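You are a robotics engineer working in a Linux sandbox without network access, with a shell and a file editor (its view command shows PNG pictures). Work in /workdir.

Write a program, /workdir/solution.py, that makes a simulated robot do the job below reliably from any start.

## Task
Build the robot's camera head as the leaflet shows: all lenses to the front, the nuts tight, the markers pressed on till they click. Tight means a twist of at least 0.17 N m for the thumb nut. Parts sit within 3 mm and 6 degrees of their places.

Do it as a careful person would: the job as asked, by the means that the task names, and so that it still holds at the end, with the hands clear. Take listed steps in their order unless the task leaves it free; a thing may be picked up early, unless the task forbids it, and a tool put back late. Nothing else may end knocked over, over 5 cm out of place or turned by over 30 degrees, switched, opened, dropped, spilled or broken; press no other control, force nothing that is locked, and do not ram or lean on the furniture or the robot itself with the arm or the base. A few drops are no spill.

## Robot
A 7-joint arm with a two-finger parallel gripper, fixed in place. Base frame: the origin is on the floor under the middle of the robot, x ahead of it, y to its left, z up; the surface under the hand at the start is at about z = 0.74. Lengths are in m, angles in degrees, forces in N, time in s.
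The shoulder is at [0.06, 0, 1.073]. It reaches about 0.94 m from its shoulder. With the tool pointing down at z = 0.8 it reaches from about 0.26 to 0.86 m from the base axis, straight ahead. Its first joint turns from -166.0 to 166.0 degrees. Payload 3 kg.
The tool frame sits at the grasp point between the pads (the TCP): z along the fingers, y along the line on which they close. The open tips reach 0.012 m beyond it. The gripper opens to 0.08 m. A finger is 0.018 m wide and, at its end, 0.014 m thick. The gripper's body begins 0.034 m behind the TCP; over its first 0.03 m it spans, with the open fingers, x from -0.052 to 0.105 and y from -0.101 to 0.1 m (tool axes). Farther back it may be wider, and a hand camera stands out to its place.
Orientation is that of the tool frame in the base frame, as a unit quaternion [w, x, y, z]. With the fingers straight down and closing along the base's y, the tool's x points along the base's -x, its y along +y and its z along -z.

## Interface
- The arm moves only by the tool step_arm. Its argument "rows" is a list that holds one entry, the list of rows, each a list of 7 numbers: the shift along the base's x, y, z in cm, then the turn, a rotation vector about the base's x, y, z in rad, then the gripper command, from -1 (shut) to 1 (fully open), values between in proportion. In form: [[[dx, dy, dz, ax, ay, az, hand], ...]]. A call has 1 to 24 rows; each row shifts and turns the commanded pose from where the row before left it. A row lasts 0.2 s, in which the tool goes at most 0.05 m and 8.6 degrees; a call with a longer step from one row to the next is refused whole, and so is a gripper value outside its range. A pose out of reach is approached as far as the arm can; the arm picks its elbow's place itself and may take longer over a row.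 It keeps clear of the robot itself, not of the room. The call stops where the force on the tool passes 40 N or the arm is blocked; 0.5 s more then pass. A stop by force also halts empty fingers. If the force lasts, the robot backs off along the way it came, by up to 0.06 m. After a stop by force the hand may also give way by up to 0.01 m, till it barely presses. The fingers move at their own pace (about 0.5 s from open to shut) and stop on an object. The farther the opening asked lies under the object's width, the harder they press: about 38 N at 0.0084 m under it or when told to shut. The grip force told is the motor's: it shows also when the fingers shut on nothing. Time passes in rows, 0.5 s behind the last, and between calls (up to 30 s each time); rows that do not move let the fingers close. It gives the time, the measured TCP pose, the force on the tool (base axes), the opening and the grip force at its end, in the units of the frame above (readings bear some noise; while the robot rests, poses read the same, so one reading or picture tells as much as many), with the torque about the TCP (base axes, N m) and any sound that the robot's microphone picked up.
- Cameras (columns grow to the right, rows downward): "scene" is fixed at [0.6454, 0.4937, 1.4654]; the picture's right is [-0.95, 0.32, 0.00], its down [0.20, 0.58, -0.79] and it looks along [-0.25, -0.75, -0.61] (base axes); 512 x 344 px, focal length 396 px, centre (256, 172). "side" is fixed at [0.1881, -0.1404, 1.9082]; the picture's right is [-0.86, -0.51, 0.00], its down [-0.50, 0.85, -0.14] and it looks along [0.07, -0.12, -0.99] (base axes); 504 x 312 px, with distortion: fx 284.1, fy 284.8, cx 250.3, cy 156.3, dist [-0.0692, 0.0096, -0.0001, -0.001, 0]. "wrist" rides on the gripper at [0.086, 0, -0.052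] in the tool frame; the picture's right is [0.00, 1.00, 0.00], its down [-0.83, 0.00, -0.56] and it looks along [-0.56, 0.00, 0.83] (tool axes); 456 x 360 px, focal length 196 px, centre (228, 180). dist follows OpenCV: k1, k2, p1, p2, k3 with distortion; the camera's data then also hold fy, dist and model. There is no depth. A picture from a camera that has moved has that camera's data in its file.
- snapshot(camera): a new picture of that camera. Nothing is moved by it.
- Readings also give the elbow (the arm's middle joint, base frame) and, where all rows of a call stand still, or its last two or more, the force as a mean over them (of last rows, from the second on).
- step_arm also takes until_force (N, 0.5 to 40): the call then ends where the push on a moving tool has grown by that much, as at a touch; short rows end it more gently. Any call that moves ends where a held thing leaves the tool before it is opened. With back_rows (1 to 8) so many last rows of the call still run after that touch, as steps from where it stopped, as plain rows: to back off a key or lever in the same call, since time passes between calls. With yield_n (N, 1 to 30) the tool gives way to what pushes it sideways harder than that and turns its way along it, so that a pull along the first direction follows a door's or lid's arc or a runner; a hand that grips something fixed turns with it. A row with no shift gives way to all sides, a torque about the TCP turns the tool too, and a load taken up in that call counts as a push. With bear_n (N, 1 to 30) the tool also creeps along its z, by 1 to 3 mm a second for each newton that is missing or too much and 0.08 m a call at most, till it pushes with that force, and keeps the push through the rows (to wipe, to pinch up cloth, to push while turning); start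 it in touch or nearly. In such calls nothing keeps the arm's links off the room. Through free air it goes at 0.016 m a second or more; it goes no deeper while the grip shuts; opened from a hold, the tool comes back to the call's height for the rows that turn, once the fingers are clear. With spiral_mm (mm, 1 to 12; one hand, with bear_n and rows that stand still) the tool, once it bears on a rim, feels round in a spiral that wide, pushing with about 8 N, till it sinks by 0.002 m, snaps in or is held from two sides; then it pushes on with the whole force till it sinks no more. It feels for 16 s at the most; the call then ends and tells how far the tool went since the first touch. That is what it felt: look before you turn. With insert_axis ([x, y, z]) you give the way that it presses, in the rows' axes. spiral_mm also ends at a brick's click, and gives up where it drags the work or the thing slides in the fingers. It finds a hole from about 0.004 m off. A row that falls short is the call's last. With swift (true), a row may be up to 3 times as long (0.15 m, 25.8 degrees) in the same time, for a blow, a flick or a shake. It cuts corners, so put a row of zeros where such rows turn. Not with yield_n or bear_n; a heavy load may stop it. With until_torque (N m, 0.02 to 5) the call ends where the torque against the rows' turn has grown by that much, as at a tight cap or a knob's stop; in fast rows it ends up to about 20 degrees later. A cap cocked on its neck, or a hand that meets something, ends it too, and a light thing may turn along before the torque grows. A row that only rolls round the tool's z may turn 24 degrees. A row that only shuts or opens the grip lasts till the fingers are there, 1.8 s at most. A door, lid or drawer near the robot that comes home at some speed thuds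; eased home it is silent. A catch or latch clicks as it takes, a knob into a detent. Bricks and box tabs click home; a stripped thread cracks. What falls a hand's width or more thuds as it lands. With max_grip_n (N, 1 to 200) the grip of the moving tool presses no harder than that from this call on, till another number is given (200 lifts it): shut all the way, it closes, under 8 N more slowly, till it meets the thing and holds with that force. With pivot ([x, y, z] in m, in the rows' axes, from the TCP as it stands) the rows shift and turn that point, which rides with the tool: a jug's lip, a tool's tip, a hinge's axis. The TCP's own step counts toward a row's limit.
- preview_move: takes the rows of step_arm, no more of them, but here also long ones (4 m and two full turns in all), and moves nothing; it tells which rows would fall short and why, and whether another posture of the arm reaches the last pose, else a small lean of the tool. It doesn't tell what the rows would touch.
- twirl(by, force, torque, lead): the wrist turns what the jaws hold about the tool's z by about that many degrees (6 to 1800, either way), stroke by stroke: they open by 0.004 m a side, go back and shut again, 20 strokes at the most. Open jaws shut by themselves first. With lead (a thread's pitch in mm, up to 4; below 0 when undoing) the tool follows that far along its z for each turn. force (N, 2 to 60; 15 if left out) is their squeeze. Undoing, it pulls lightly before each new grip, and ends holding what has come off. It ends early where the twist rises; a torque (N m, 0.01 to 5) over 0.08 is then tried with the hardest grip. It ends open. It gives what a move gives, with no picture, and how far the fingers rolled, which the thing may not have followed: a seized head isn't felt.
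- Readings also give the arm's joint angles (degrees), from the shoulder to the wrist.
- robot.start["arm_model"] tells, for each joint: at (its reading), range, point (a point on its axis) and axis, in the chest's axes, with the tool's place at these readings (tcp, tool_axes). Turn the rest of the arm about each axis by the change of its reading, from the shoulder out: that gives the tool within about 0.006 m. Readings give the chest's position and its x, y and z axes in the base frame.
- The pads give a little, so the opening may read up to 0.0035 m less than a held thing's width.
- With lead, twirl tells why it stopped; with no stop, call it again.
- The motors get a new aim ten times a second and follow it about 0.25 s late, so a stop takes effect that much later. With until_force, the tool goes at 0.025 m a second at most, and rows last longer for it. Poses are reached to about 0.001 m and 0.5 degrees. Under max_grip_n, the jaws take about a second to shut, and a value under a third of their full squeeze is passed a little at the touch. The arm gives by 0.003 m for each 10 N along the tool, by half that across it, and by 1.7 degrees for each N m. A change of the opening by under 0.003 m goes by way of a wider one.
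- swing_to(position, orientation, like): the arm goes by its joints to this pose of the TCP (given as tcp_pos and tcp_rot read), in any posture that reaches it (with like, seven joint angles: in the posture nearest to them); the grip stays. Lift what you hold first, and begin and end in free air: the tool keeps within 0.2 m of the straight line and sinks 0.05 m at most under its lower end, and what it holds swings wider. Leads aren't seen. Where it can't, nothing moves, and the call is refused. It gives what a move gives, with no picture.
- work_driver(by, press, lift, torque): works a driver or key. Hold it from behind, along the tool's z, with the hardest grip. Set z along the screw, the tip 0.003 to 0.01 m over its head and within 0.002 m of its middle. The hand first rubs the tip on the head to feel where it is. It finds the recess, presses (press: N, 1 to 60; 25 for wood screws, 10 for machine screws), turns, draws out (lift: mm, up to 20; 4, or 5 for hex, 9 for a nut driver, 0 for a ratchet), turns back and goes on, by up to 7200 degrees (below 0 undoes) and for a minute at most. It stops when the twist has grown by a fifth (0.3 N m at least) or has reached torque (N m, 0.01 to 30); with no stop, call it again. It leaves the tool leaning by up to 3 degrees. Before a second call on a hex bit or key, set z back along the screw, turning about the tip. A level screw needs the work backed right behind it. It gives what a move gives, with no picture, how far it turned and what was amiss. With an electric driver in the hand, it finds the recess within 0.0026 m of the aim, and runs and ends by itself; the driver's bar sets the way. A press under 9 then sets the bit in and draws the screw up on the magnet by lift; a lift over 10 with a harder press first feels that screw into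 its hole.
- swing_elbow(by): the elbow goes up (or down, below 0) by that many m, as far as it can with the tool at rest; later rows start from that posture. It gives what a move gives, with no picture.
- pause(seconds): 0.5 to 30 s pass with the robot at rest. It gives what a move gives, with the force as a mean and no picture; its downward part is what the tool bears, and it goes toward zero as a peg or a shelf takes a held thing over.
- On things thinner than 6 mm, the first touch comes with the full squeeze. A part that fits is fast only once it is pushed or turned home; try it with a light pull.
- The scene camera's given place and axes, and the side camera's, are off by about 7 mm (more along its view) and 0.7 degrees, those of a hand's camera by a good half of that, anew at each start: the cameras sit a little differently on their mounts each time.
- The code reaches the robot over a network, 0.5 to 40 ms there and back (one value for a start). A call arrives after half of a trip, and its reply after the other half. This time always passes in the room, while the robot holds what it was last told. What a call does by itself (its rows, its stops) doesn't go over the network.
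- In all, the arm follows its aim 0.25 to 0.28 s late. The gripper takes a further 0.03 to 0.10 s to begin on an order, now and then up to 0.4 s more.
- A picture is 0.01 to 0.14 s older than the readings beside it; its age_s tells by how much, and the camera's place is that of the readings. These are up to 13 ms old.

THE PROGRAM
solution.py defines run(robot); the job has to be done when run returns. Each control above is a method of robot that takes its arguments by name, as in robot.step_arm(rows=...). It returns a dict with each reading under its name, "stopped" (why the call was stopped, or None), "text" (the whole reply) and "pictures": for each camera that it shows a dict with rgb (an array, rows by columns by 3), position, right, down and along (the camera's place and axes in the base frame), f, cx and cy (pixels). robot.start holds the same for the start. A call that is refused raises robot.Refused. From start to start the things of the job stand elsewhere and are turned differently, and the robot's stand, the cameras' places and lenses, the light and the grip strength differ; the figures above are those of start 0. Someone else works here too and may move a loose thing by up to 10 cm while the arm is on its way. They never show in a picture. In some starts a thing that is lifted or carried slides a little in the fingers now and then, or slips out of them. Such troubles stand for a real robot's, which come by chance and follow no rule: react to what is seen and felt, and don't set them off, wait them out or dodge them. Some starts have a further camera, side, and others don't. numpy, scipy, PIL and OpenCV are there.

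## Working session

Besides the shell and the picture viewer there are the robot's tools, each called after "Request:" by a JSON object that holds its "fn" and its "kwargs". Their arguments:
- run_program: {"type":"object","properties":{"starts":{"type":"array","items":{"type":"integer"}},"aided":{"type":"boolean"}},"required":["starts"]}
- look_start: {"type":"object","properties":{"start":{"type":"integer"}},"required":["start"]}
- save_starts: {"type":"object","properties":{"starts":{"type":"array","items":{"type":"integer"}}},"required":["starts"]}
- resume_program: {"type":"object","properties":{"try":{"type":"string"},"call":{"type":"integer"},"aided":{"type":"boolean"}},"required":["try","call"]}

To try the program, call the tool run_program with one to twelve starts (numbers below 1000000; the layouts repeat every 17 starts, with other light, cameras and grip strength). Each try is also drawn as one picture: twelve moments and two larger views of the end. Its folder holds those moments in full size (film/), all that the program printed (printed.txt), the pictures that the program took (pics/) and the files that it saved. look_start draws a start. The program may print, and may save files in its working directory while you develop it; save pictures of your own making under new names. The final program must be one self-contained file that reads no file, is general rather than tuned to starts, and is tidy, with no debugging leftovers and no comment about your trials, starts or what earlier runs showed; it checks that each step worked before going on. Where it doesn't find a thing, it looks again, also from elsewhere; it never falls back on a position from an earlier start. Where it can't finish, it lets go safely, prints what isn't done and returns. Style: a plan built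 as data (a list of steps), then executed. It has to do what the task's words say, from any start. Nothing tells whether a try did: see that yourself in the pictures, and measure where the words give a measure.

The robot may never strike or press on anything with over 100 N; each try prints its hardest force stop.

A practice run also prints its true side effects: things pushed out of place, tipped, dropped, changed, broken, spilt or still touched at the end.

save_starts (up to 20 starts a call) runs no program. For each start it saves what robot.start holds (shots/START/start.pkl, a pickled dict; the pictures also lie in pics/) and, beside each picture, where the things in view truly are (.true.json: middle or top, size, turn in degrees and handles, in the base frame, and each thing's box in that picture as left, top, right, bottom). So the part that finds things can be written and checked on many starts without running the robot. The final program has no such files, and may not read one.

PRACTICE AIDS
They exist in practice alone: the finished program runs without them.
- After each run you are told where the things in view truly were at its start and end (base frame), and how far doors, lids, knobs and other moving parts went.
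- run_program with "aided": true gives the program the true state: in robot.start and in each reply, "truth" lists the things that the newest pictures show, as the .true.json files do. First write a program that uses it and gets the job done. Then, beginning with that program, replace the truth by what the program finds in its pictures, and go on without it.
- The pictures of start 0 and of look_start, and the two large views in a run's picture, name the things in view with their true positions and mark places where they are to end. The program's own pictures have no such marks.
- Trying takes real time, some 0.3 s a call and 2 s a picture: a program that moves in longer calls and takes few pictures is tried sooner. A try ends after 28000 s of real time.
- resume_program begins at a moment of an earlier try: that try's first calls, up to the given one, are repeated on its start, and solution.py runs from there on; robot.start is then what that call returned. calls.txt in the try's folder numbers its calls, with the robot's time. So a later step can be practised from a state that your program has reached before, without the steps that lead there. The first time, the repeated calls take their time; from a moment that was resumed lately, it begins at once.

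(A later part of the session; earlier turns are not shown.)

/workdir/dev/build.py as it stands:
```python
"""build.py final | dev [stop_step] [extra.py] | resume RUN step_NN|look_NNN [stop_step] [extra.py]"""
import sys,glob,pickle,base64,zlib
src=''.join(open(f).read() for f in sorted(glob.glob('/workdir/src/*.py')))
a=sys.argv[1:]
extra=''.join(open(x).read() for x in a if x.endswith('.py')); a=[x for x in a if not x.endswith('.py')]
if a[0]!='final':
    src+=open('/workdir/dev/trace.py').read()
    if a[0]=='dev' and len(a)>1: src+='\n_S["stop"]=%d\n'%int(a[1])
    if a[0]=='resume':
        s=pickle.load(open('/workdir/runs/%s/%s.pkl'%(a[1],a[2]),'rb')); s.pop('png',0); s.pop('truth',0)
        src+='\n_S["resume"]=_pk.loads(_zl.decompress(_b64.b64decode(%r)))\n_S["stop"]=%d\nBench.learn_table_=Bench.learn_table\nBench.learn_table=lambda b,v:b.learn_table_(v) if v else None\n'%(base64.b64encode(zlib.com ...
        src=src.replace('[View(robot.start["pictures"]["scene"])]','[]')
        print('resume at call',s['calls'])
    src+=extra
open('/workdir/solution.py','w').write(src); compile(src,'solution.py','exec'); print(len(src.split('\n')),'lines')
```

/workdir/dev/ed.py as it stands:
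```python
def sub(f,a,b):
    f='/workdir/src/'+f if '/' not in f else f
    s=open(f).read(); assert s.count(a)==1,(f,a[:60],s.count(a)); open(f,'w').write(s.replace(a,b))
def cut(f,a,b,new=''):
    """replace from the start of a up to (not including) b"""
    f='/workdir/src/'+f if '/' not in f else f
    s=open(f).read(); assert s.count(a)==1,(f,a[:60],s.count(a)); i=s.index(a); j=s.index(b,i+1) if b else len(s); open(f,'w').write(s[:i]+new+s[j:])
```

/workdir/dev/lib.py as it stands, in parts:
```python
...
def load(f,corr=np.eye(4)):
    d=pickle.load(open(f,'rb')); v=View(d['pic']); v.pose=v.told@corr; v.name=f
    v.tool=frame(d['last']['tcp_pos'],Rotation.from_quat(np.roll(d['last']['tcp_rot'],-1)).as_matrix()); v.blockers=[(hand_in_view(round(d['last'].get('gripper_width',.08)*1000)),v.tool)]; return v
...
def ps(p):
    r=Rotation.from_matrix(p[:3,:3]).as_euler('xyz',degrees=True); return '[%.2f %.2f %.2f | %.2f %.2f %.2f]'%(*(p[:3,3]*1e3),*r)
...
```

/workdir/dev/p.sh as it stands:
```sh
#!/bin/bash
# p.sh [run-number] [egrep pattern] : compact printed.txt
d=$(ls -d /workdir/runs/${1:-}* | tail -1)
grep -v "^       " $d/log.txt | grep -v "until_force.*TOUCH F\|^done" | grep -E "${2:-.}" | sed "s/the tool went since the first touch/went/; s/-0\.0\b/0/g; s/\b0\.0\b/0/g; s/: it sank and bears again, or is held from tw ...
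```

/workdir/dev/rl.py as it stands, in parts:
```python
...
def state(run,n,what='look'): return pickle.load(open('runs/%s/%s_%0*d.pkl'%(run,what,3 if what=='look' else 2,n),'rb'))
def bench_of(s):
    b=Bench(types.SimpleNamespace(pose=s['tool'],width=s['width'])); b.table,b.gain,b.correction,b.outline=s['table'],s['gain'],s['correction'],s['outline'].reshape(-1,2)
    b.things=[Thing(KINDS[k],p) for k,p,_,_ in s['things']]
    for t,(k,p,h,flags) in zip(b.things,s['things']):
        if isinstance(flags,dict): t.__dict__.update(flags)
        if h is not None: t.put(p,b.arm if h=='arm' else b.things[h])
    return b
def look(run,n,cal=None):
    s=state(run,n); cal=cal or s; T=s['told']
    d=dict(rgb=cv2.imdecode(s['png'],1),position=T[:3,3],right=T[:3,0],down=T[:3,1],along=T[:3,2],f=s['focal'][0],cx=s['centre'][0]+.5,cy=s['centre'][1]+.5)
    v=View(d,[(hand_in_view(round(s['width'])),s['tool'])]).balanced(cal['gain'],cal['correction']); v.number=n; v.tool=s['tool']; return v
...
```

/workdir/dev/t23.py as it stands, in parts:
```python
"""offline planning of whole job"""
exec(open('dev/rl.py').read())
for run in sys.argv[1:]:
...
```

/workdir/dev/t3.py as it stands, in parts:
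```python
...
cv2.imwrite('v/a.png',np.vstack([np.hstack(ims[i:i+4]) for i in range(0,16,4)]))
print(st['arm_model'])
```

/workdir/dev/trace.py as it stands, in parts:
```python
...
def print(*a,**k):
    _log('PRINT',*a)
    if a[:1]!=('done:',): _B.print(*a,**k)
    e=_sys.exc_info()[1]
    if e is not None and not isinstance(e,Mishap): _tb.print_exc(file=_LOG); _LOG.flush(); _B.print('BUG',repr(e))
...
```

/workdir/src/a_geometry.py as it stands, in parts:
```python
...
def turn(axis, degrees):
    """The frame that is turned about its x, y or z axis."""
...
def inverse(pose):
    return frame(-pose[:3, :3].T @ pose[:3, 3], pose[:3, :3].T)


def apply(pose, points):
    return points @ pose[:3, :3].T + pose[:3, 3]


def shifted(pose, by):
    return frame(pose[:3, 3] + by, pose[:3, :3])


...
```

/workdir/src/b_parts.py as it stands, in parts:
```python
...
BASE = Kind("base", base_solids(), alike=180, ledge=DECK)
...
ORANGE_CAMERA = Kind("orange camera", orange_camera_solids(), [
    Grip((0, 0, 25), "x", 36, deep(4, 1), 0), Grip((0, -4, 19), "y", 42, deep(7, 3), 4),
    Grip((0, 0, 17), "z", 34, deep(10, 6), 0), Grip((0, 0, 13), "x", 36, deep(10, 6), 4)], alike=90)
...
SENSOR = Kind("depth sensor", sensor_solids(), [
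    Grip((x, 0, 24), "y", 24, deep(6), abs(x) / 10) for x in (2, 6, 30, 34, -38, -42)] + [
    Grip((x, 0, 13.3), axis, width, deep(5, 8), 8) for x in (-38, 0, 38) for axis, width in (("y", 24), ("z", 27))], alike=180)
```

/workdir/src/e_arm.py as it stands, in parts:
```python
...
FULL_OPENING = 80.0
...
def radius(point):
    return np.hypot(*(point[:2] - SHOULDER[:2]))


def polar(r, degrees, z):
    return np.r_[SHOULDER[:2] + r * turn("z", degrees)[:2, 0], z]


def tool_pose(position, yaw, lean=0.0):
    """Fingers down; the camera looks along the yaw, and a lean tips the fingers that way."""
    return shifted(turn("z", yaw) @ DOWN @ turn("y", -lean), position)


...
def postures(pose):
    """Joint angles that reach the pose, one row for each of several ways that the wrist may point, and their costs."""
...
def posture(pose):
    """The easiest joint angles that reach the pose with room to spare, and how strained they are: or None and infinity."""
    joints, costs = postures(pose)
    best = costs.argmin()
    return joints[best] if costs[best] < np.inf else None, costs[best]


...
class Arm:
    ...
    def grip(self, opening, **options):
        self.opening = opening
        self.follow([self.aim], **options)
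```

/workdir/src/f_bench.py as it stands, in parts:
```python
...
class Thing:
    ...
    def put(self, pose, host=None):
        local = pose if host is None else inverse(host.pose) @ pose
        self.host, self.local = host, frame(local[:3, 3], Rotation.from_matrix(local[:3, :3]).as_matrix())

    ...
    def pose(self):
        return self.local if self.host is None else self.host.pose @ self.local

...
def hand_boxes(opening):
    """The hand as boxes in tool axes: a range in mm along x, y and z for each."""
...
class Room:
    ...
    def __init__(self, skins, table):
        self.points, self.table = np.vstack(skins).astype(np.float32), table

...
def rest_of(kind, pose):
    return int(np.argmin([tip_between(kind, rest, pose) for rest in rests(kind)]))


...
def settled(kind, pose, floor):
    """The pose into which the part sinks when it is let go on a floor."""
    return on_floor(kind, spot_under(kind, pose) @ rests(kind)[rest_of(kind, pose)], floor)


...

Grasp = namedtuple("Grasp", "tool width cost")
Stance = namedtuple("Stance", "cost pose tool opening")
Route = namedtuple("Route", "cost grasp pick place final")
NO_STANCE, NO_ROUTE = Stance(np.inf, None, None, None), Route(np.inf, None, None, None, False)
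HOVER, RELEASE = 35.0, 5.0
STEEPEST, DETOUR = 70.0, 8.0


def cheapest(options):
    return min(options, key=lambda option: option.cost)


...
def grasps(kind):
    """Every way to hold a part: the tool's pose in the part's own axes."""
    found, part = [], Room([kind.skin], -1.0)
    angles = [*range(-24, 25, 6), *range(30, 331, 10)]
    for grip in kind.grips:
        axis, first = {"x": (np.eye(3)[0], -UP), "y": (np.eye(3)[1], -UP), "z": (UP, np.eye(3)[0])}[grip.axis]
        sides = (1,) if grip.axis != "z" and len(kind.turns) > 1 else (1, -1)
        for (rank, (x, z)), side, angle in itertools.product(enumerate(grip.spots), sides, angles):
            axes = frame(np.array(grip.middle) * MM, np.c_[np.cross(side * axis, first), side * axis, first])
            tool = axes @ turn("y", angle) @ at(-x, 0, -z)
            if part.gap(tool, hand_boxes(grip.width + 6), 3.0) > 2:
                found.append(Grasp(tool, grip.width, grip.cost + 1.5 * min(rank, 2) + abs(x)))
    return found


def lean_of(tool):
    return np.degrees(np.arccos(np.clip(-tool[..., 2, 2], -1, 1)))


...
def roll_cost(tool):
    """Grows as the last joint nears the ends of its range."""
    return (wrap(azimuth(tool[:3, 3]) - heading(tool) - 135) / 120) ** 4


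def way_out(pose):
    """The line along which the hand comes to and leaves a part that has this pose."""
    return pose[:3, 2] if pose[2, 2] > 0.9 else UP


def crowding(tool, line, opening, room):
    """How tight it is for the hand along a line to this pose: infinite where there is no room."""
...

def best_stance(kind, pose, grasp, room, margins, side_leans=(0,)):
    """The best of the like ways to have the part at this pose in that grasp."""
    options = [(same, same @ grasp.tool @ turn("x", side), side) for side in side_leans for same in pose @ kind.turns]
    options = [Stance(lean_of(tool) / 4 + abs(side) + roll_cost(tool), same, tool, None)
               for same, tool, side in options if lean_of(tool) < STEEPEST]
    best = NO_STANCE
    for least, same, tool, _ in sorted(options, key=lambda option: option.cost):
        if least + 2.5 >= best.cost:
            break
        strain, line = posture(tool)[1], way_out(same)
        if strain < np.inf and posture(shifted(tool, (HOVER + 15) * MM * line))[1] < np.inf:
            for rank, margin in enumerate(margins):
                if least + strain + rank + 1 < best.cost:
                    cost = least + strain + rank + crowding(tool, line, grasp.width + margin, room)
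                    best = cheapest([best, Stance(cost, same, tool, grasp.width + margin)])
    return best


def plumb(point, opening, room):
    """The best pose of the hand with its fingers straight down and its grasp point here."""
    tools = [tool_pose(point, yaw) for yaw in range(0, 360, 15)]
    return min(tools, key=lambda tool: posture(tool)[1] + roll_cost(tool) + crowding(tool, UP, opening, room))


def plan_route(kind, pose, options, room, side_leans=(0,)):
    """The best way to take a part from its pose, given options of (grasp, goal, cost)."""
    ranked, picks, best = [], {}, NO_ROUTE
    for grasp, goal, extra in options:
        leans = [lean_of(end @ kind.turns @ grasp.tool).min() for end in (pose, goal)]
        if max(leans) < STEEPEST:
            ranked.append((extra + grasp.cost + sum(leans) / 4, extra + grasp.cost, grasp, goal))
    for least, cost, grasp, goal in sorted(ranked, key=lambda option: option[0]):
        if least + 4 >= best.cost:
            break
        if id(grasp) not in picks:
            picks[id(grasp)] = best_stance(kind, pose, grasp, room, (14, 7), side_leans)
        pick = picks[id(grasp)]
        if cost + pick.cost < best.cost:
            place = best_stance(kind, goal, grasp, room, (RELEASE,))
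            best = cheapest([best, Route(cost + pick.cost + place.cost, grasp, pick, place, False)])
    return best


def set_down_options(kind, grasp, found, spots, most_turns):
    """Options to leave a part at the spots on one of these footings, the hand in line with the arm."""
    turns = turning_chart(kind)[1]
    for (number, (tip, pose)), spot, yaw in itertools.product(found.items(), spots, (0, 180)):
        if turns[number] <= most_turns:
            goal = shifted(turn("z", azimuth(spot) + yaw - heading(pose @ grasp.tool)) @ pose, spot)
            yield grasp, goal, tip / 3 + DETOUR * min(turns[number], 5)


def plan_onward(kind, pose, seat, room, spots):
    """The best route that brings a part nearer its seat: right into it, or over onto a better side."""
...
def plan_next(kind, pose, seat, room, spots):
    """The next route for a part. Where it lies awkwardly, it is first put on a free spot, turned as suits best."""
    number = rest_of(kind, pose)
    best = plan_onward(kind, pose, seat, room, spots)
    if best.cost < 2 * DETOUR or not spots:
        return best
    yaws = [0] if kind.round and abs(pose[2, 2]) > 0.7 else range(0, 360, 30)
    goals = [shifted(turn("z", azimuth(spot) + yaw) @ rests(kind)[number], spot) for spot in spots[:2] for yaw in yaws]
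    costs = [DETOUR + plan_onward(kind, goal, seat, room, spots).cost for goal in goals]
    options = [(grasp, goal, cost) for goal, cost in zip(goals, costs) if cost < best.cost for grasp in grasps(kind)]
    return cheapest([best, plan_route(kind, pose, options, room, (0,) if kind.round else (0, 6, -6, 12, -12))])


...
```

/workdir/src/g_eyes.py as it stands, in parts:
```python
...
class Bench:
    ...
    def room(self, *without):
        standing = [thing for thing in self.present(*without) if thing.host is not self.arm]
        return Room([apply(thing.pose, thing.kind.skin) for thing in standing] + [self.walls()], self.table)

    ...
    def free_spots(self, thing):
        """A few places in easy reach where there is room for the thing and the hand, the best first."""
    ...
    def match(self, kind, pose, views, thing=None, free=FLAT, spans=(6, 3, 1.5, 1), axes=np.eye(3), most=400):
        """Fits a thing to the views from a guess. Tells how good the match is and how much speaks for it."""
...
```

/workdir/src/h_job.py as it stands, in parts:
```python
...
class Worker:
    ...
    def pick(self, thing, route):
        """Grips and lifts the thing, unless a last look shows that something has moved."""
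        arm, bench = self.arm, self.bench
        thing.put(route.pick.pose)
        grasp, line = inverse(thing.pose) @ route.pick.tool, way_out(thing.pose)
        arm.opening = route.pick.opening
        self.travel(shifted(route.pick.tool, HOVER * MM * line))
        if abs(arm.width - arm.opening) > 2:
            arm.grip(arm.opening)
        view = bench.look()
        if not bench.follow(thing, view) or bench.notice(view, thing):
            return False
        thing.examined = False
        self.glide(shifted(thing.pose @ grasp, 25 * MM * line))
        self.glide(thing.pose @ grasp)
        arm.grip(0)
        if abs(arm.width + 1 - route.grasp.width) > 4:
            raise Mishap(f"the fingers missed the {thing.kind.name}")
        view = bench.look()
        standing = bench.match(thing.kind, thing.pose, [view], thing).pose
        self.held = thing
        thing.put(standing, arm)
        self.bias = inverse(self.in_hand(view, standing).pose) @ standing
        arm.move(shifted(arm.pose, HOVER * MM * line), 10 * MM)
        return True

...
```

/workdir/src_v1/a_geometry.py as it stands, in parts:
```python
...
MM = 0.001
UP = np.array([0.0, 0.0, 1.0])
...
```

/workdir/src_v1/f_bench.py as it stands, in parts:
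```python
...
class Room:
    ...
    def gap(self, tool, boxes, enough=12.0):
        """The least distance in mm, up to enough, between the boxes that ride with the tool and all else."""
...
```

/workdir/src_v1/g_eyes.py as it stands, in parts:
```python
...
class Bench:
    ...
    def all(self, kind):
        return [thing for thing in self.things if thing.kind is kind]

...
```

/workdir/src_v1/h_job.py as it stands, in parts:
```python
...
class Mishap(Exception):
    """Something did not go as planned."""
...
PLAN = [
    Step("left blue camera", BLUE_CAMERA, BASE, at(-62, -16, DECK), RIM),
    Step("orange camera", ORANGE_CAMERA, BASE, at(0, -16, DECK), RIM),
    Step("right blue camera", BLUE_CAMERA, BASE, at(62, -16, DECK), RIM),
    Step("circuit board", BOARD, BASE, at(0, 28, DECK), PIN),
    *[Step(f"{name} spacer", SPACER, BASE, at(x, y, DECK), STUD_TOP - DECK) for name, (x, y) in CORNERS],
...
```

```bash
cat /tmp/a.txt /tmp/b.txt; ps aux | grep t23 | head
```

```text
start0 118s deck 0/17 bl9 or8 bl14 ci10 sp2 sp2 sp4 sp11(6s) to5 th4 tw0/40 th2 tw0/33 th2 tw0/40 th7 tw0/33 sh1 sh6 lo0 lo0 de25(56s)g2.5 la13 la19(19s)>10
start2 82s deck 0/17 bl5 or18(9s) bl13 ci7 sp2 sp2 sp2 sp6 to5 th4 tw0/40 th2 tw0/33 th2 tw0/40 th4 tw0/33 sh0 sh0 lo0 lo0 de19(53s)g2.5 la13 la10
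start3 79s deck 0/10 bl5 or2 bl7 ci7 sp2 sp2 sp4 sp10 to3 th2 tw0/40 th4 tw0/33 th4 tw0/40 th2 tw0/33 sh0 sh0 lo0 lo0 de21(62s)g2.5 la13 la12
start4 96s deck 0/17 bl6 or3 bl8 ci7 sp2 sp2 sp2 sp5 to4 th2 tw0/40 th4 tw0/33 th4 tw0/40 th2 tw0/33 sh0 sh0 lo0 lo0 de59(51s)>19(36s)g2.5 la13 la10
start5 93s deck 0/17 bl11 or2 bl13 ci7 sp2 sp2 sp2 sp2 to4 th4 tw0/40 th2 tw0/33 th2 tw0/40 th4 tw0/33 sh0 sh2 lo0 lo0 de19(49s)g2.5 la14 la18(29s)>10
start7 49s deck 0/17 bl7 or4 bl7 ci7 sp2 sp2 sp2 sp4 to3 th3 tw0/40 th2 tw0/33 th2 tw0/40 th4 tw0/33 sh0 sh2 lo1 lo0 de19(33s)g2.5 la14 la11
start8 84s deck 0/16 bl5 or4 bl5 ci7 sp2 sp2 sp2 sp4 to5 th4 tw0/40 th2 tw0/33 th2 tw0/40 th4 tw0/33 sh0 sh2 lo0 lo0 de23(55s)g2.5 la16 la19(15s)>10
start9 109s deck 0/17 bl13 or2 bl41(10s)>5 ci7 sp2 sp2 sp5 sp16 to3 th4 tw0/40 th2 tw0/33 th2 tw0/40 th4 tw0/33 sh0 sh2 lo5 lo5 de19(46s)g2.5 la14 la33(32s)>12
start10 75s deck 0/17 bl6 or31(7s)>2 bl10 ci7 sp2 sp2 sp4 sp6 to3 th2 tw0/40 th2 tw0/33 th4 tw0/40 th2 tw0/33 sh0 sh0 lo1 lo1 de23(53s)g2.5 la14 la11
start11 63s deck 0/17 bl5 or2 bl9 ci7 sp2 sp2 sp3 sp4 to5 th4 tw0/40 th2 tw0/33 th2 tw0/40 th4 tw0/33 sh0 sh0 lo0 lo0 de21(51s)g2.5 la14 la11
start12 95s deck 0/17 bl5 or2 bl11 ci9 sp2 sp2 sp2 sp2 to5 th4 tw0/40 th2 tw0/33 th2 tw0/40 th5 tw0/33 sh0 sh0 lo0 lo0 de21(58s)g2.5 la13 la21(23s)>10
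agent     2801  0.0  0.0   4320  2672 ?        S    14:02   0:00 grep t23
```

```bash
cd /workdir && pkill -f t23.py; python - <<'E'
exec(open('/workdir/dev/ed.py').read())
cut('f_bench.py','def best_stance(','def plumb(','''def best_stance(kind, pose, grasp, room, margins, side_leans=(0,)):
    """The best of the like ways to have the part at this pose in that grasp."""
    key = pose.tobytes(), id(grasp), margins, side_leans
    if key in room.stances:
        return room.stances[key]
    options = [(same, same @ grasp.tool @ turn("x", side), side) for side in side_leans for same in pose @ kind.turns]
    options = [Stance(lean_of(tool) / 4 + abs(side) + roll_cost(tool), same, tool, None)
               for same, tool, side in options if lean_of(tool) < STEEPEST]
    best = NO_STANCE
    for least, same, tool, _ in sorted(options, key=lambda option: option.cost):
        if least + 2.5 >= best.cost:
            break
        strain, line = posture(tool)[1], way_out(same)
        if strain < np.inf and posture(shifted(tool, (HOVER + 15) * MM * line))[1] < np.inf:
            for rank, margin in enumerate(margins):
                if least + strain + rank + 1 < best.cost:
                    cost = least + strain + rank + crowding(tool, line, grasp.width + margin, room)
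                    best = cheapest([best, Stance(cost, same, tool, grasp.width + margin)])
    room.stances[key] = best
    return best


''')
sub('f_bench.py','self.points, self.table = np.vstack(skins).astype(np.float32), table','self.points, self.table, self.stances = np.vstack(skins).astype(np.float32), table, {}')
cut('f_bench.py','def plan_route(','def set_down_options(','''def plan_route(kind, pose, options, room, side_leans=(0,)):
    """The best way to take a part from its pose, given options of (grasp, goal, cost)."""
    ranked, best = [], NO_ROUTE
    for grasp, goal, extra in options:
        leans = [lean_of(end @ kind.turns @ grasp.tool).min() for end in (pose, goal)]
        if max(leans) < STEEPEST:
            ranked.append((extra + grasp.cost + sum(leans) / 4, extra + grasp.cost, grasp, goal))
    for least, cost, grasp, goal in sorted(ranked, key=lambda option: option[0]):
        if least + 4 >= best.cost:
            break
        pick = best_stance(kind, pose, grasp, room, (14, 7), side_leans)
        if cost + pick.cost < best.cost:
            place = best_stance(kind, goal, grasp, room, (RELEASE,))
            best = cheapest([best, Route(cost + pick.cost + place.cost, grasp, pick, place, False)])
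    return best


''')
sub('f_bench.py','''    if best.cost < 2 * DETOUR or not spots:''','''    if best.cost < np.inf and best.pick.cost - lean_of(best.pick.tool) / 4 < 1.5 * DETOUR and (number or lean_of(best.pick.tool) < 35):''')
E
cat > /tmp/t.py <<'E'
exec(open('dev/rl.py').read())
B=bench_of(state('021_start6',0,'step')); base=B.all(BASE)[0]; print(np.round(cv2.boxPoints(cv2.minAreaRect(B.outline)),2))
for s in PLAN:
    if s.action!='fit': continue
    host,=B.all(s.host); seat=host.pose@s.seat@s.tilt; t0=time.time()
    L=[t for t in B.all(s.kind) if not t.seated]; C=[plan_onward(s.kind,t.pose,seat,B.room(t),[]).cost for t in L]; t=L[np.argmin(C)]
    print(s.name,np.round(C),'%.1f'%(time.time()-t0),'r %.2f'%radius(t.middle),'seat r %.2f'%radius(seat[:3,3]),flush=True); t.put(host.pose@s.seat,base)
E
timeout 250 python /tmp/t.py
```

```text
[[-0.04  0.66]
 [ 0.89 -0.29]
 [ 1.39  0.21]
 [ 0.45  1.15]]
left blue camera [7. 5.] 0.6 r 0.67 seat r 0.73
orange camera [20.] 0.5 r 0.84 seat r 0.67
right blue camera [8.] 0.1 r 0.77 seat r 0.61
circuit board [7.] 0.3 r 0.59 seat r 0.69
front left spacer [2. 2. 2. 2.] 0.2 r 0.60 seat r 0.78
back left spacer [2. 2. 2.] 0.1 r 0.75 seat r 0.79
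front right spacer [2. 2.] 0.1 r 0.78 seat r 0.56
back right spacer [2.] 0.0 r 0.58 seat r 0.58
top plate [17.] 1.1 r 0.83 seat r 0.68
front left thumb nut [2. 2. 2. 2.] 0.4 r 0.53 seat r 0.78
back left thumb nut [4. 4. 4.] 0.2 r 0.58 seat r 0.79
front right thumb nut [4. 4.] 0.1 r 0.67 seat r 0.56
back right thumb nut [2.] 0.1 r 0.63 seat r 0.58
left short marker [0. 0.] 0.1 r 0.45 seat r 0.70
right short marker [0.] 0.0 r 0.45 seat r 0.63
left long marker [0. 0.] 0.1 r 0.46 seat r 0.73
right long marker [0.] 0.0 r 0.45 seat r 0.66
depth sensor [inf] 3.5 r 0.47 seat r 0.68
left lamp [inf 13.] 3.1 r 0.66 seat r 0.76
right lamp [14.] 0.6 r 0.79 seat r 0.60
```

```bash
cd /workdir && cat > /tmp/t.py <<'E'
exec(open('dev/rl.py').read())
B=bench_of(state('021_start6',0,'step')); base=B.all(BASE)[0]
for s in PLAN:
    if s.action!='fit': continue
    host,=B.all(s.host); seat=host.pose@s.seat@s.tilt; t0=time.time()
    L=[t for t in B.all(s.kind) if not t.seated]; t=L[0]
    if s.kind is SENSOR or s.name=='left lamp':
        R=B.room(t); print(s.name,ps(t.pose),ps(seat))
        for g in grasps(s.kind):
            if lean_of(g.tool)<13 and g.cost<1 :
                tool=seat@g.tool; j,c=postures(tool); k=np.abs(j[:,4]).argmin()
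                print(ps(g.tool),'pick %.0f'%best_stance(s.kind,t.pose,g,R,(14,7)).cost,'place %.0f'%best_stance(s.kind,seat,g,R,(5,)).cost,'strain %.0f'%posture(tool)[1],'gap %.1f'%R.gap(tool,hand_boxes(g.width+5)),np.round(j[k]))
    t.put(host.pose@s.seat,base)
E
timeout 250 python /tmp/t.py
```

```text
depth sensor [458.45 244.24 740.44 | 0.00 0.00 -43.67] [593.96 412.96 838.15 | 18.00 -0.00 -128.10]
[0.75 0.00 29.87 | 180.00 12.00 180.00] pick inf place 17 strain 1 gap 2.5 [  66.   45.  -28.   89.    0.   60. -187.]
[1.37 0.00 29.97 | 180.00 6.00 180.00] pick inf place inf strain 1 gap 0.7 [  65.   41.  -27.   96.   -2.   50. -186.]
[2.00 0.00 30.00 | 180.00 0.00 180.00] pick inf place inf strain 1 gap 0.0 [  69.   39.  -31.  102.    2.   41. -188.]
[2.63 0.00 29.97 | 180.00 -6.00 180.00] pick inf place inf strain 1 gap 0.0 [  68.   37.  -29.  107.   -0.   31. -188.]
[3.25 0.00 29.87 | 180.00 -12.00 180.00] pick inf place inf strain 1 gap 0.0 [  66.   35.  -27.  112.   -2.   22. -187.]
[3.25 0.00 29.87 | 180.00 12.00 0.00] pick inf place inf strain 1 gap 0.0 [ 66.  35. -27. 112.  -2.  22.  -7.]
[2.63 0.00 29.97 | 180.00 6.00 0.00] pick inf place inf strain 1 gap 0.0 [ 68.  37. -29. 107.  -0.  31.  -8.]
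[2.00 0.00 30.00 | 180.00 0.00 0.00] pick inf place inf strain 1 gap 0.0 [ 69.  39. -31. 102.   2.  41.  -8.]
[1.37 0.00 29.97 | 180.00 -6.00 0.00] pick inf place inf strain 1 gap 0.7 [ 65.  41. -27.  96.  -2.  50.  -6.]
[0.75 0.00 29.87 | 180.00 -12.00 0.00] pick inf place 15 strain 1 gap 2.5 [ 66.  45. -28.  89.   0.  60.  -7.]
[4.75 0.00 29.87 | 180.00 12.00 180.00] pick inf place inf strain 1 gap 0.3 [  66.   44.  -29.   90.    0.   59. -187.]
[5.37 0.00 29.97 | 180.00 6.00 180.00] pick inf place inf strain 1 gap 0.0 [  66.   40.  -28.   97.   -2.   50. -186.]
[6.00 0.00 30.00 | 180.00 0.00 180.00] pick inf place inf strain 1 gap 0.0 [  70.   39.  -31.  103.    2.   40. -188.]
[6.63 0.00 29.97 | 180.00 -6.00 180.00] pick inf place inf strain 1 gap 0.0 [  68.   36.  -29.  108.   -0.   31. -188.]
[7.25 0.00 29.87 | 180.00 -12.00 180.00] pick inf place inf strain 1 gap 0.0 [  67.   34.  -28.  113.   -2.   21. -187.]
[7.25 0.00 29.87 | 180.00 12.00 0.00] pick inf place inf strain 1 gap 0.0 [ 67.  34. -28. 113.  -2.  21.  -7.]
[6.63 0.00 29.97 | 180.00 6.00 0.00] pick inf place inf strain 1 gap 0.0 [ 68.  36. -29. 108.  -0.  31.  -8.]
[6.00 0.00 30.00 | 180.00 0.00 0.00] pick inf place inf strain 1 gap 0.0 [ 70.  39. -31. 103.   2.  40.  -8.]
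[5.37 0.00 29.97 | 180.00 -6.00 0.00] pick inf place inf strain 1 gap 0.0 [ 66.  40. -28.  97.  -2.  50.  -6.]
[4.75 0.00 29.87 | 180.00 -12.00 0.00] pick inf place inf strain 1 gap 0.3 [ 66.  44. -29.  90.   0.  59.  -7.]
left lamp [761.02 370.45 740.44 | 0.00 0.00 163.58] [652.94 473.45 834.44 | 0.00 0.00 -128.10]
[0.00 1.04 26.89 | 180.00 12.00 90.00] pick 3 place inf strain 0 gap 0.0 [  28.   56.   13.   64.    1.   64. -107.]
[0.00 0.52 26.97 | 180.00 6.00 90.00] pick 2 place inf strain 0 gap 0.0 [  33.   54.    7.   67.    0.   61. -105.]
[0.00 0.00 27.00 | 180.00 0.00 90.00] pick 0 place inf strain 0 gap 0.0 [  39.   52.   -0.   69.    0.   58. -103.]
[0.00 -0.52 26.97 | 180.00 -6.00 90.00] pick inf place inf strain 0 gap 0.0 [  45.   52.   -8.   71.    0.   56. -102.]
[0.00 -1.04 26.89 | 180.00 -12.00 90.00] pick inf place inf strain 0 gap 0.0 [  52.   52.  -16.   73.    1.   54. -100.]
[0.00 -1.04 26.89 | 180.00 12.00 -90.00] pick inf place inf strain 0 gap 0.0 [ 52.  52. -16.  73.   1.  54.  80.]
[0.00 -0.52 26.97 | 180.00 6.00 -90.00] pick inf place inf strain 0 gap 0.0 [45. 52. -8. 71.  0. 56. 78.]
[0.00 0.00 27.00 | 180.00 0.00 -90.00] pick inf place inf strain 0 gap 0.0 [39. 52. -0. 69.  0. 58. 77.]
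[0.00 0.52 26.97 | 180.00 -6.00 -90.00] pick inf place inf strain 0 gap 0.0 [33. 54.  7. 67.  0. 61. 75.]
[0.00 1.04 26.89 | 180.00 -12.00 -90.00] pick inf place inf strain 0 gap 0.0 [28. 56. 13. 64.  1. 64. 73.]
```

```bash
cd /workdir && (timeout 500 python dev/t23.py 021_start{6,0,2,3,4,5} > /tmp/a.txt 2>&1 & timeout 500 python dev/t23.py 021_start{7,8,9,10,11,12} > /tmp/b.txt 2>&1; wait); cat /tmp/a.txt /tmp/b.txt | sed 's/tw0\/[34][30] //g'
```

```text
start6 62s deck 0/10 bl5 or20 bl8 ci7 sp2 sp2 sp2 sp2 to17 th2 th4 th4 th2 sh0 sh0 lo0 lo0 de47(43s)>19g2.5 la13 la14
start0 38s deck 0/17 bl9 or8 bl14 ci10 sp2 sp2 sp4 sp11(4s) to5 th4 th2 th2 th7 sh1 sh6 lo0 lo0 de25g2.5 la13 la33(3s)
start2 15s deck 0/17 bl5 or18 bl13 ci7 sp2 sp2 sp2 sp6 to5 th4 th2 th2 th4 sh0 sh0 lo0 lo0 de19g2.5 la13 la10
start3 13s deck 0/10 bl5 or2 bl7 ci7 sp2 sp2 sp4 sp10 to3 th2 th4 th4 th2 sh0 sh0 lo0 lo0 de21g2.5 la13 la12
start4 42s deck 0/17 bl6 or3 bl8 ci7 sp2 sp2 sp2 sp5 to4 th2 th4 th4 th2 sh0 sh0 lo0 lo0 de59(30s)>19g2.5 la13 la10
start5 31s deck 0/17 bl11 or2 bl13 ci7 sp2 sp2 sp2 sp2 to4 th4 th2 th2 th4 sh0 sh2 lo0 lo0 de19g2.5 la14 la18(19s)>10
start7 20s deck 0/17 bl7 or4 bl7 ci7 sp2 sp2 sp2 sp4 to3 th3 th2 th2 th4 sh0 sh2 lo1 lo0 de19g2.5 la14 la11
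start8 40s deck 0/16 bl5 or4 bl5 ci7 sp2 sp2 sp2 sp4 to5 th4 th2 th2 th4 sh0 sh2 lo0 lo0 de23(3s)g2.5 la16 la19(19s)>10
start9 46s deck 0/17 bl13 or2 bl41(12s)>5 ci7 sp2 sp2 sp5 sp16 to3 th4 th2 th2 th4 sh0 sh2 lo5 lo5 de19g2.5 la14 la33(15s)>12
start10 17s deck 0/17 bl6 or31(4s)>2 bl10 ci7 sp2 sp2 sp4 sp6 to3 th2 th2 th4 th2 sh0 sh0 lo1 lo1 de23g2.5 la14 la11
start11 11s deck 0/17 bl5 or2 bl9 ci7 sp2 sp2 sp3 sp4 to5 th4 th2 th2 th4 sh0 sh0 lo0 lo0 de21g2.5 la14 la11
start12 27s deck 0/17 bl5 or2 bl11 ci9 sp2 sp2 sp2 sp2 to5 th4 th2 th2 th5 sh0 sh0 lo0 lo0 de21g2.5 la13 la21(11s)>10
```

```bash
cd /workdir && python dev/build.py dev 5
```

```text
2073 lines
```

Request:
{"fn": "run_program", "kwargs": {"starts": [6], "aided": true}}

```text
start 6: the program ran to its end; ended at 242 s after 114 calls; force stops 0; side effects: none; picture: runs/022_start6/film.png
truly, at the start (base frame, m): head base middle [0.601, 0.408, 0.793], turned -128.0 degrees; blue camera middle [0.546, 0.595, 0.756], turned 120.0 degrees; blue camera middle [0.519, 0.494, 0.756], turned -43.0 degrees; orange camera middle [0.478, 0.731, 0.757], turned -69.0 degrees; circuit board middle [0.214, 0.57, 0.751], turned -124.0 degrees; spacer middle [0.287, 0.531, 0.761], turned -89.0 degrees; spacer middle [0.367, 0.711, 0.761], turned -32.0 degrees; spacer middle [0.4, 0.663, 0.761], turned 100.0 degrees; spacer middle [0.373, 0.515, 0.761], turned -130.0 degrees; top plate middle [0.861, 0.205, 0.768], turned -49.0 degrees; depth sensor middle [0.459, 0.244, 0.753], turned -44.0 degrees; yellow lamp middle [0.72, -0.047, 0.755], turned -165.0 degrees; yellow lamp middle [0.761, 0.372, 0.755], turned 163.0 degrees; thumb nut middle [0.645, 0.22, 0.747], turned 61.0 degrees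; thumb nut middle [0.563, 0.153, 0.747], turned 66.0 degrees; thumb nut middle [0.727, 0.104, 0.747], turned -32.0 degrees
truly, at the end (base frame, m): head base middle [0.601, 0.408, 0.793], turned -128.0 degrees; blue camera middle [0.546, 0.595, 0.756], turned 120.0 degrees; blue camera middle [0.618, 0.472, 0.802], turned -128.0 degrees; orange camera middle [0.425, 0.771, 0.758], turned 10.0 degrees; circuit board middle [0.214, 0.57, 0.751], turned -124.0 degrees; spacer middle [0.287, 0.531, 0.761], turned -89.0 degrees; spacer middle [0.367, 0.711, 0.761], turned -32.0 degrees; spacer middle [0.4, 0.663, 0.761], turned 100.0 degrees; spacer middle [0.373, 0.515, 0.761], turned -130.0 degrees; top plate middle [0.861, 0.205, 0.768], turned -49.0 degrees; depth sensor middle [0.459, 0.244, 0.753], turned -44.0 degrees; yellow lamp middle [0.72, -0.047, 0.755], turned -165.0 degrees; yellow lamp middle [0.761, 0.372, 0.755], turned 163.0 degrees; thumb nut middle [0.645, 0.22, 0.747], turned 61.0 degrees; thumb nut middle [0.563, 0.153, 0.747], turned 66.0 degrees; thumb nut middle [0.727, 0.104, 0.747], turned -32.0 degrees
setback at orange camera: the fingers have shut on nothing
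solution.py:2023: UserWarning: Gimbal lock detected. Setting third angle to zero since it is not possible to uniquely determine all angles.
  _quiet(Bench,'find',lambda b,r,t,thing,views,m,half:_log('  FIND',thing.kind.name,[v.number for v in views],half,'%.1fs'%t,[_sg(x) for x in r[:3]]))
setback at orange camera: there is no way to grip the orange camera
setback at orange camera: there is no way to grip the orange camera
setback at orange camera: there is no way to grip the orange camera
setback at orange camera: there is no way to grip the orange camera
setback at orange camera: there is no way to grip the orange camera
NOT DONE: orange camera, right blue camera, circuit board, front left spacer, back left spacer, front right spacer, back right spacer, check the lower deck, top plate, front left thumb nut, tighten the front left thumb nut, back left thumb nut, tighten the back left thumb nut, front right thumb nut, tighten the front right thumb nut, back right thumb nut, tighten the back right thumb nut, left short marker, right short marker, left long marker, right long marker, depth sensor, left lamp, right lamp, check the upper deck, take the hand away
END at 242 s
```

```bash
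cd /workdir && dev/p.sh 022 . 230 | head -70
```

```text
 0 0 STEP 0 find the base
 17 16.1 stock missing [] 4.1s
 29 40.6 calibrate True table 739.67 corr [2.8 -1.0 5.4|0.1 0 0.3]
 34 54.7 calibrate True table 740.30 corr [2.8 -0.6 4.9|0.1 0 0.3]
 34 54.7 PRINT done: find the base
 34 54.7 STEP 1 find the parts
 34 54.7 stock missing [] 16.9s
 34 54.7 PRINT done: find the parts
 34 54.7 STEP 2 left blue camera
 34 54.7 route blue camera cost 5 0.2s lean 0/0 w 56 to r0
 38 80.6 match blue camera [15] q 0.87 e 169 d [-0.1 0.1 0|0 0 0.2]
 42 84.4 match blue camera [16] q 0.74 e 161 d [-0.4 -0.1 0|0 0 0.3]
 42 84.4 match blue camera [16] q 0.80 e 194 d [1.1 0.1 0.6|0.2 -1.1 -0.4]
 43 85.9 picked blue camera w 55.4 local [0 -10.9 24.2|-179.7 -0.1 -0.2] bias [-1.1 -0.1 -0.6|-0.2 1.1 0.4]
 47 92.6 hold [17] 0.1s [0 -10.9 24.2|-179.7 -0.1 -0.2]
 47 92.6 match base [17] q 0.80 e 410 d [0.4 0.2 0|0 0 0.1]
 49 96.0 lower short -0.11 F [0.2, -0.9, 1.1] off [-0.7 0 -0.1|0 0.2 0.2]
 52 99.0 match base [18] q 0.81 e 409 d [0.2 -0.1 0|0 0 -0.1]
 52 99.0 match blue camera [18] q 0.89 e 142 d [0.4 0.5 0|0 0 -0.7]
 52 99.0 PRINT done: left blue camera
 52 99.0 STEP 3 orange camera
 56 105.0 match orange camera [19] q 0.84 e 188 d [0.1 0.5 0|0 0 0.6]
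 56 105.0 ways orange camera [19] 0.1s q 0.84 e 188 r0 [481.7 731.8 740.3|0 0 -69.2] d [0 0 0|0 0 0] | next [(96, 0), (-24, 0)]
 56 105.0 route orange camera cost 20 0.1s lean 24/24 w 36 to r0
 60 114.7 match orange camera [20] q 0.70 e 129 d [0.1 -0.5 0|0 0 0]
 64 118.8 match orange camera [21] q 0.58 e 154 d [-0.5 0.6 0|0 0 -0.3]
 64 118.8 match orange camera [21] q 0.58 e 157 d [0 0.1 0.2|0 0 0]
 65 120.3 picked orange camera w 35.6 local [-10.1 0.2 26.7|156.0 0 90.2] bias [0 -0.1 -0.2|0 0 0]
 66 120.3 CALL step_arm {} | stopped in row 7: the held thing left the tool F [0.4, 0.3, 0.6] T [0.02, -0.02, 0.02] z 903.1 w 0
 66 122.8 MISHAP the fingers have shut on nothing
 66 122.8 PRINT setback at orange camera: the fingers have shut on nothing
 68 130.4 TRUTH orange camera [0.425, 0.771, 0.758] yaw 10.0 tilt 90 off 66
 73 137.2 FIND orange camera [22, 23, 24] 0.16 1.0s ['q 0.79 e 211 r5 [434.0 756.0 758.1|-71.2 -90.0 0]', 'q 0.71 e 171 r4 [423.0 788.4 758.1|71.2 90.0 0]', 'q 0.70 e 176 r0 [428.4 772.2 740.3|0 0 -71.8]']
 76 145.5 ways orange camera [25] 0.5s q 0.81 e 182 r5 [434.9 756.1 758.3|87.3 -89.0 -159.0] d [0.1 0.9 -0.1|-0.5 0 -1.0] | next [(102, 5), (102, 4)]
 80 150.8 ways orange camera [25, 26] 1.6s q 0.79 e 344 r5 [434.3 755.8 758.5|62.8 -89.2 -134.8] d [0.3 -0.7 0|-0.3 0.3 0.2] | next [(185, 4), (182, 5)]
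 80 150.8 STEP 3 orange camera
 80 150.8 DETOUR orange camera cost inf 6.2s None
 80 150.8 MISHAP there is no way to grip the orange camera
 80 150.8 PRINT setback at orange camera: there is no way to grip the orange camera
 81 162.9 STEP 3 orange camera
 84 167.5 ways orange camera [27] 0.8s q 0.83 e 183 r5 [435.1 755.7 757.9|100.7 -89.0 -172.5] d [-0.6 0.7 -0.4|0.1 -0.6 -0.3] | next [(101, 5), (101, 4)]
 88 173.1 ways orange camera [27, 28] 1.3s q 0.76 e 328 r5 [434.0 755.5 758.3|39.6 -89.0 -111.4] d [0.4 -1.1 0.1|0.1 1.0 0.4] | next [(178, 4), (176, 5)]
 88 173.1 DETOUR orange camera cost inf 4.6s None
 88 173.1 MISHAP there is no way to grip the orange camera
 88 173.1 PRINT setback at orange camera: there is no way to grip the orange camera
 89 180.8 STEP 3 orange camera
 92 185.4 ways orange camera [29] 0.8s q 0.82 e 182 r5 [435.2 756.3 758.2|99.6 -89.1 -171.3] d [-0.1 1.4 0.3|0.1 -0.9 -0.3] | next [(101, 5), (101, 4)]
 96 191.0 ways orange camera [29, 30] 1.4s q 0.77 e 330 r5 [434.1 756.0 758.7|55.6 -89.3 -127.4] d [0.5 -1.1 0.1|-0.1 0.5 0.4] | next [(176, 4), (173, 5)]
 96 191.0 DETOUR orange camera cost inf 5.4s None
 96 191.0 MISHAP there is no way to grip the orange camera
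 96 191.0 PRINT setback at orange camera: there is no way to grip the orange camera
 97 199.6 STEP 3 orange camera
 100 204.2 ways orange camera [31] 0.8s q 0.83 e 183 r5 [435.2 756.4 759.0|89.9 -89.0 -161.7] d [0.4 1.1 0|0 -0.4 -0.4] | next [(102, 4), (102, 5)]
 104 211.3 ways orange camera [31, 32] 1.2s q 0.60 e 189 r5 [434.2 755.8 758.1|-113.4 -89.2 41.3] d [-0.9 -1.1 -0.3|-0.3 -0.3 1.7] | next [(112, 4), (109, 5)]
 104 211.3 DETOUR orange camera cost inf 5.2s None
 104 211.3 MISHAP there is no way to grip the orange camera
 104 211.3 PRINT setback at orange camera: there is no way to grip the orange camera
 105 219.6 STEP 3 orange camera
 108 224.2 ways orange camera [33] 0.5s q 0.83 e 184 r5 [435.1 755.8 758.0|98.8 -89.2 -170.5] d [-0.1 0.8 -0.2|0.4 0.2 -1.6] | next [(102, 5), (102, 4)]
 112 229.6 ways orange camera [33, 34] 1.1s q 0.71 e 287 r5 [433.7 755.4 758.4|18.2 -89.2 -90.1] d [0.4 -1.5 0|-0.2 0.9 0.6] | next [(163, 4), (162, 5)]
 112 229.6 DETOUR orange camera cost inf 5.8s None
 112 229.6 MISHAP there is no way to grip the orange camera
 112 229.6 PRINT setback at orange camera: there is no way to grip the orange camera
 114 241.5 PRINT NOT DONE: orange camera, right blue camera, circuit board, front left spacer, back left spacer, front right spacer, back right spacer, check the lower deck, top plate, front left thumb nut, tighten the front left 
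```

```bash
cd /workdir && python - <<'E'
exec(open('/workdir/dev/ed.py').read())
sub('f_bench.py','Grasp = namedtuple("Grasp", "tool width cost")','Grasp = namedtuple("Grasp", "tool middle width cost")')
sub('f_bench.py','found.append(Grasp(tool, grip.width,','found.append(Grasp(tool, axes[:3, 3], grip.width,')
sub('f_bench.py','''STEEPEST, DETOUR = 70.0, 8.0
''','''STEEPEST, DETOUR = 70.0, 8.0
# To merely move a part, the hand may stand askew to its faces: (leaning aside, turned about the vertical).
SQUARE = ((0, 0),)
SKEWS = SQUARE + tuple((s * side, s * yaw) for side, yaw in ((6, 0), (12, 0), (0, 15), (0, 30), (0, 45)) for s in (-1, 1))
''')
cut('f_bench.py','def best_stance(','def plumb(','''def breadth(kind, pose, grasp, tool):
    """How wide in mm the part is for fingers that come at it askew."""
    offsets = (apply(pose, kind.skin) - apply(pose, grasp.middle)) / MM
    return 2 * np.abs(offsets[np.abs(offsets @ np.cross(UP, tool[:3, 1])) < 18] @ tool[:3, 1]).max()


def best_stance(kind, pose, grasp, room, margins, skews=SQUARE):
    """The best of the like ways to have the part at this pose in that grasp."""
    key = pose.tobytes(), id(grasp), margins, skews
    if key in room.stances:
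        return room.stances[key]
    options, best = [], NO_STANCE
    for same, (side, yaw) in itertools.product(pose @ kind.turns, skews):
        tool = same @ grasp.tool
        if abs(tool[2, 1]) < 0.3 and lean_of(tool) < STEEPEST:
            middle = apply(same, grasp.middle)
            tool = shifted(turn("z", yaw) @ shifted(tool, -middle), middle) @ turn("x", side)
            options.append((lean_of(tool) / 4 + abs(side) + abs(yaw) / 3 + roll_cost(tool), same, tool, yaw))
    for least, same, tool, yaw in sorted(options, key=lambda option: option[0]):
        if least + 2.5 >= best.cost:
            break
        strain, line = posture(tool)[1], way_out(same)
        if strain < np.inf and posture(shifted(tool, (HOVER + 15) * MM * line))[1] < np.inf:
            width = breadth(kind, same, grasp, tool) if yaw else grasp.width
            for rank, margin in enumerate(margins):
                if least + strain + rank + 1 < best.cost and width + margin <= FULL_OPENING:
                    cost = least + strain + rank + crowding(tool, line, width + margin, room)
                    best = cheapest([best, Stance(cost, same, tool, width + margin)])
    room.stances[key] = best
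    return best


''')
sub('f_bench.py','def plan_route(kind, pose, options, room, side_leans=(0,)):','def plan_route(kind, pose, options, room, skews=SQUARE):')
sub('f_bench.py','(14, 7), side_leans)','(14, 7), skews)')
sub('f_bench.py','''    yaws = [0] if kind.round and abs(pose[2, 2]) > 0.7 else range(0, 360, 30)
''','''    yaws, skews = ([0], SQUARE) if kind.round and abs(pose[2, 2]) > 0.7 else (range(0, 360, 30), SKEWS)
''')
sub('f_bench.py','room, (0,) if kind.round else (0, 6, -6, 12, -12))])','room, skews)])')
sub('h_job.py','''        if abs(arm.width + 1 - route.grasp.width) > 4:
            raise Mishap(f"the fingers missed the {thing.kind.name}")
        view = bench.look()
        standing = bench.match(thing.kind, thing.pose, [view], thing).pose
''','''        if not route.grasp.width - 5 < arm.width < (route.grasp.width + 3 if route.final else route.pick.opening - 4):
            raise Mishap(f"the fingers missed the {thing.kind.name}")
        view = bench.look()
        guesses = [thing.pose, settled(thing.kind, arm.pose @ inverse(route.grasp.tool), 0) if not route.final else thing.pose]
        standing = bench.match(thing.kind, thing.pose, [view], thing).pose
''')
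E
cat > /tmp/t.py <<'E'
exec(open('dev/rl.py').read())
for lean in range(0,71,10):
    print(lean,max([r for r in np.arange(.5,1.1,.005) if posture(tool_pose(polar(r,20,.765),20,lean))[1]<np.inf and posture(tool_pose(polar(r,20,.815),20,lean))[1]<np.inf]).round(3),end=' | ')
import cProfile
B=bench_of(state('022_start6',26)); t=B.all(ORANGE_CAMERA)[0]; s=PLAN[3]; seat=B.all(BASE)[0].pose@s.seat
pr=cProfile.Profile(); pr.enable()
for k in range(4):
    t1=time.time(); r=plan_next(s.kind,t.pose,seat,B.room(t),B.free_spots(t)); print(r.cost,r.final,time.time()-t1,r.grasp and (r.grasp.width,r.pick.opening,ps(r.pick.tool),ps(r.place.tool),rest_of(s.kind,r.place.pose)))
    if r.final or r.cost==np.inf: break
    t.put(settled(s.kind,r.place.pose,B.table))
pr.disable(); import pstats; pstats.Stats(pr).sort_stats('cumtime').print_stats(12)
E
timeout 250 python /tmp/t.py 2>&1 | grep -v Warn | cut -c1-200 | head -40
```

```text
0 0.795 | 10 0.83 | 20 0.855 | 30 0.875 | 40 0.885 | 50 0.89 | Traceback (most recent call last):
  File "/tmp/t.py", line 3, in <module>
    print(lean,max([r for r in np.arange(.5,1.1,.005) if posture(tool_pose(polar(r,20,.765),20,lean))[1]<np.inf and posture(tool_pose(polar(r,20,.815),20,lean))[1]<np.inf]).round(3),end=' | ')
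               ~~~^^^^^^^^^^^^^^^^^^^^^^^^^^^^^^^^^^^^^^^^^^^^^^^^^^^^^^^^^^^^^^^^^^^^^^^^^^^^^^^^^^^^^^^^^^^^^^^^^^^^^^^^^^^^^^^^^^^^^^^^^^^^^^^^^^^^^^^^^^^^^^^^^^^^^^^^^^
ValueError: max() iterable argument is empty
```

```bash
cd /workdir && python - <<'E'
exec(open('/workdir/dev/ed.py').read())
cut('h_job.py','        guesses = [thing.pose, settled(','        self.held = thing','''        guesses = [thing.pose] + [arm.pose @ inverse(route.grasp.tool)] * (not route.final)
        standing = max((bench.match(thing.kind, guess, [view], thing) for guess in guesses), key=lambda way: way.quality).pose
''')
import pickle
s=pickle.load(open('shots/0/start.pkl','rb')); print([j['range'] for j in s['arm_model']['joints']] if 'joints' in s['arm_model'] else s['arm_model'])
E
sed -i '2,3d' /tmp/t.py; timeout 250 python /tmp/t.py 2>&1 | grep -v Warn | cut -c1-200 | head -40
```

```text
{'at': [-90.88, -22.55, -1.34, 143.4, -0.6, 59.14, -91.83], 'range': [[-164.0, 164.0], [-99.0, 99.0], [-164.0, 164.0], [6.0, 174.0], [-164.0, 164.0], [-33.0, 179.0], [-209.0, 119.0]], 'point': [[0.06, 0.0, 0.0], [0.06, 0.0, 0.0], [0.0619, 0.1212, 0.2918], [0.0588, 0.045, 0.3235], [0.0461, -0.3267, 0.1974], [0.0461, -0.3267, 0.1974], [0.0433, -0.4147, 0.0904]], 'axis': [[0.0, 0.0, 1.0], [0.9999, -0.0154, 0.0], [0.0059, 0.3834, 0.9236], [0.9993, -0.037, 0.009], [-0.0272, -0.8581, -0.5128], [0.9995, -0.0317, 0.0001], [0.0001, -0.0001, -1.0]], 'slides': [False, False, False, False, False, False, False], 'tcp': [0.0433, -0.4147, -0.0096], 'tool_axes': [[-1.0, -0.0003, -0.0001], [-0.0003, 1.0, -0.0001], [0.0001, -0.0001, -1.0]]}
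inf False 8.097803115844727 None
         4171025 function calls (4171007 primitive calls) in 8.096 seconds

   Ordered by: cumulative time
   List reduced from 244 to 12 due to restriction <12>

   ncalls  tottime  percall  cumtime  percall filename:lineno(function)
        1    0.006    0.006    8.042    8.042 /workdir/src/f_bench.py:290(plan_next)
       25    0.018    0.001    7.953    0.318 /workdir/src/f_bench.py:279(plan_onward)
       26    0.205    0.008    3.982    0.153 /workdir/src/f_bench.py:253(plan_route)
        1    0.003    0.003    3.286    3.286 /workdir/src/f_bench.py:183(turning_chart)
     4050    0.039    0.000    3.237    0.001 /workdir/src/f_bench.py:221(best_stance)
      640    0.370    0.001    2.710    0.004 /workdir/src/f_bench.py:168(footings)
     1703    1.515    0.001    2.585    0.002 /workdir/src/f_bench.py:66(gap)
      604    0.007    0.000    2.208    0.004 /workdir/src/f_bench.py:205(crowding)
    28187    0.180    0.000    1.745    0.000 /workdir/src/f_bench.py:85(tipped)
      976    0.007    0.000    0.913    0.001 /workdir/src/e_arm.py:74(posture)
      976    0.348    0.000    0.905    0.001 /workdir/src/e_arm.py:42(postures)
   117511    0.332    0.000    0.889    0.000 /workdir/src/f_bench.py:164(lean_of)
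```

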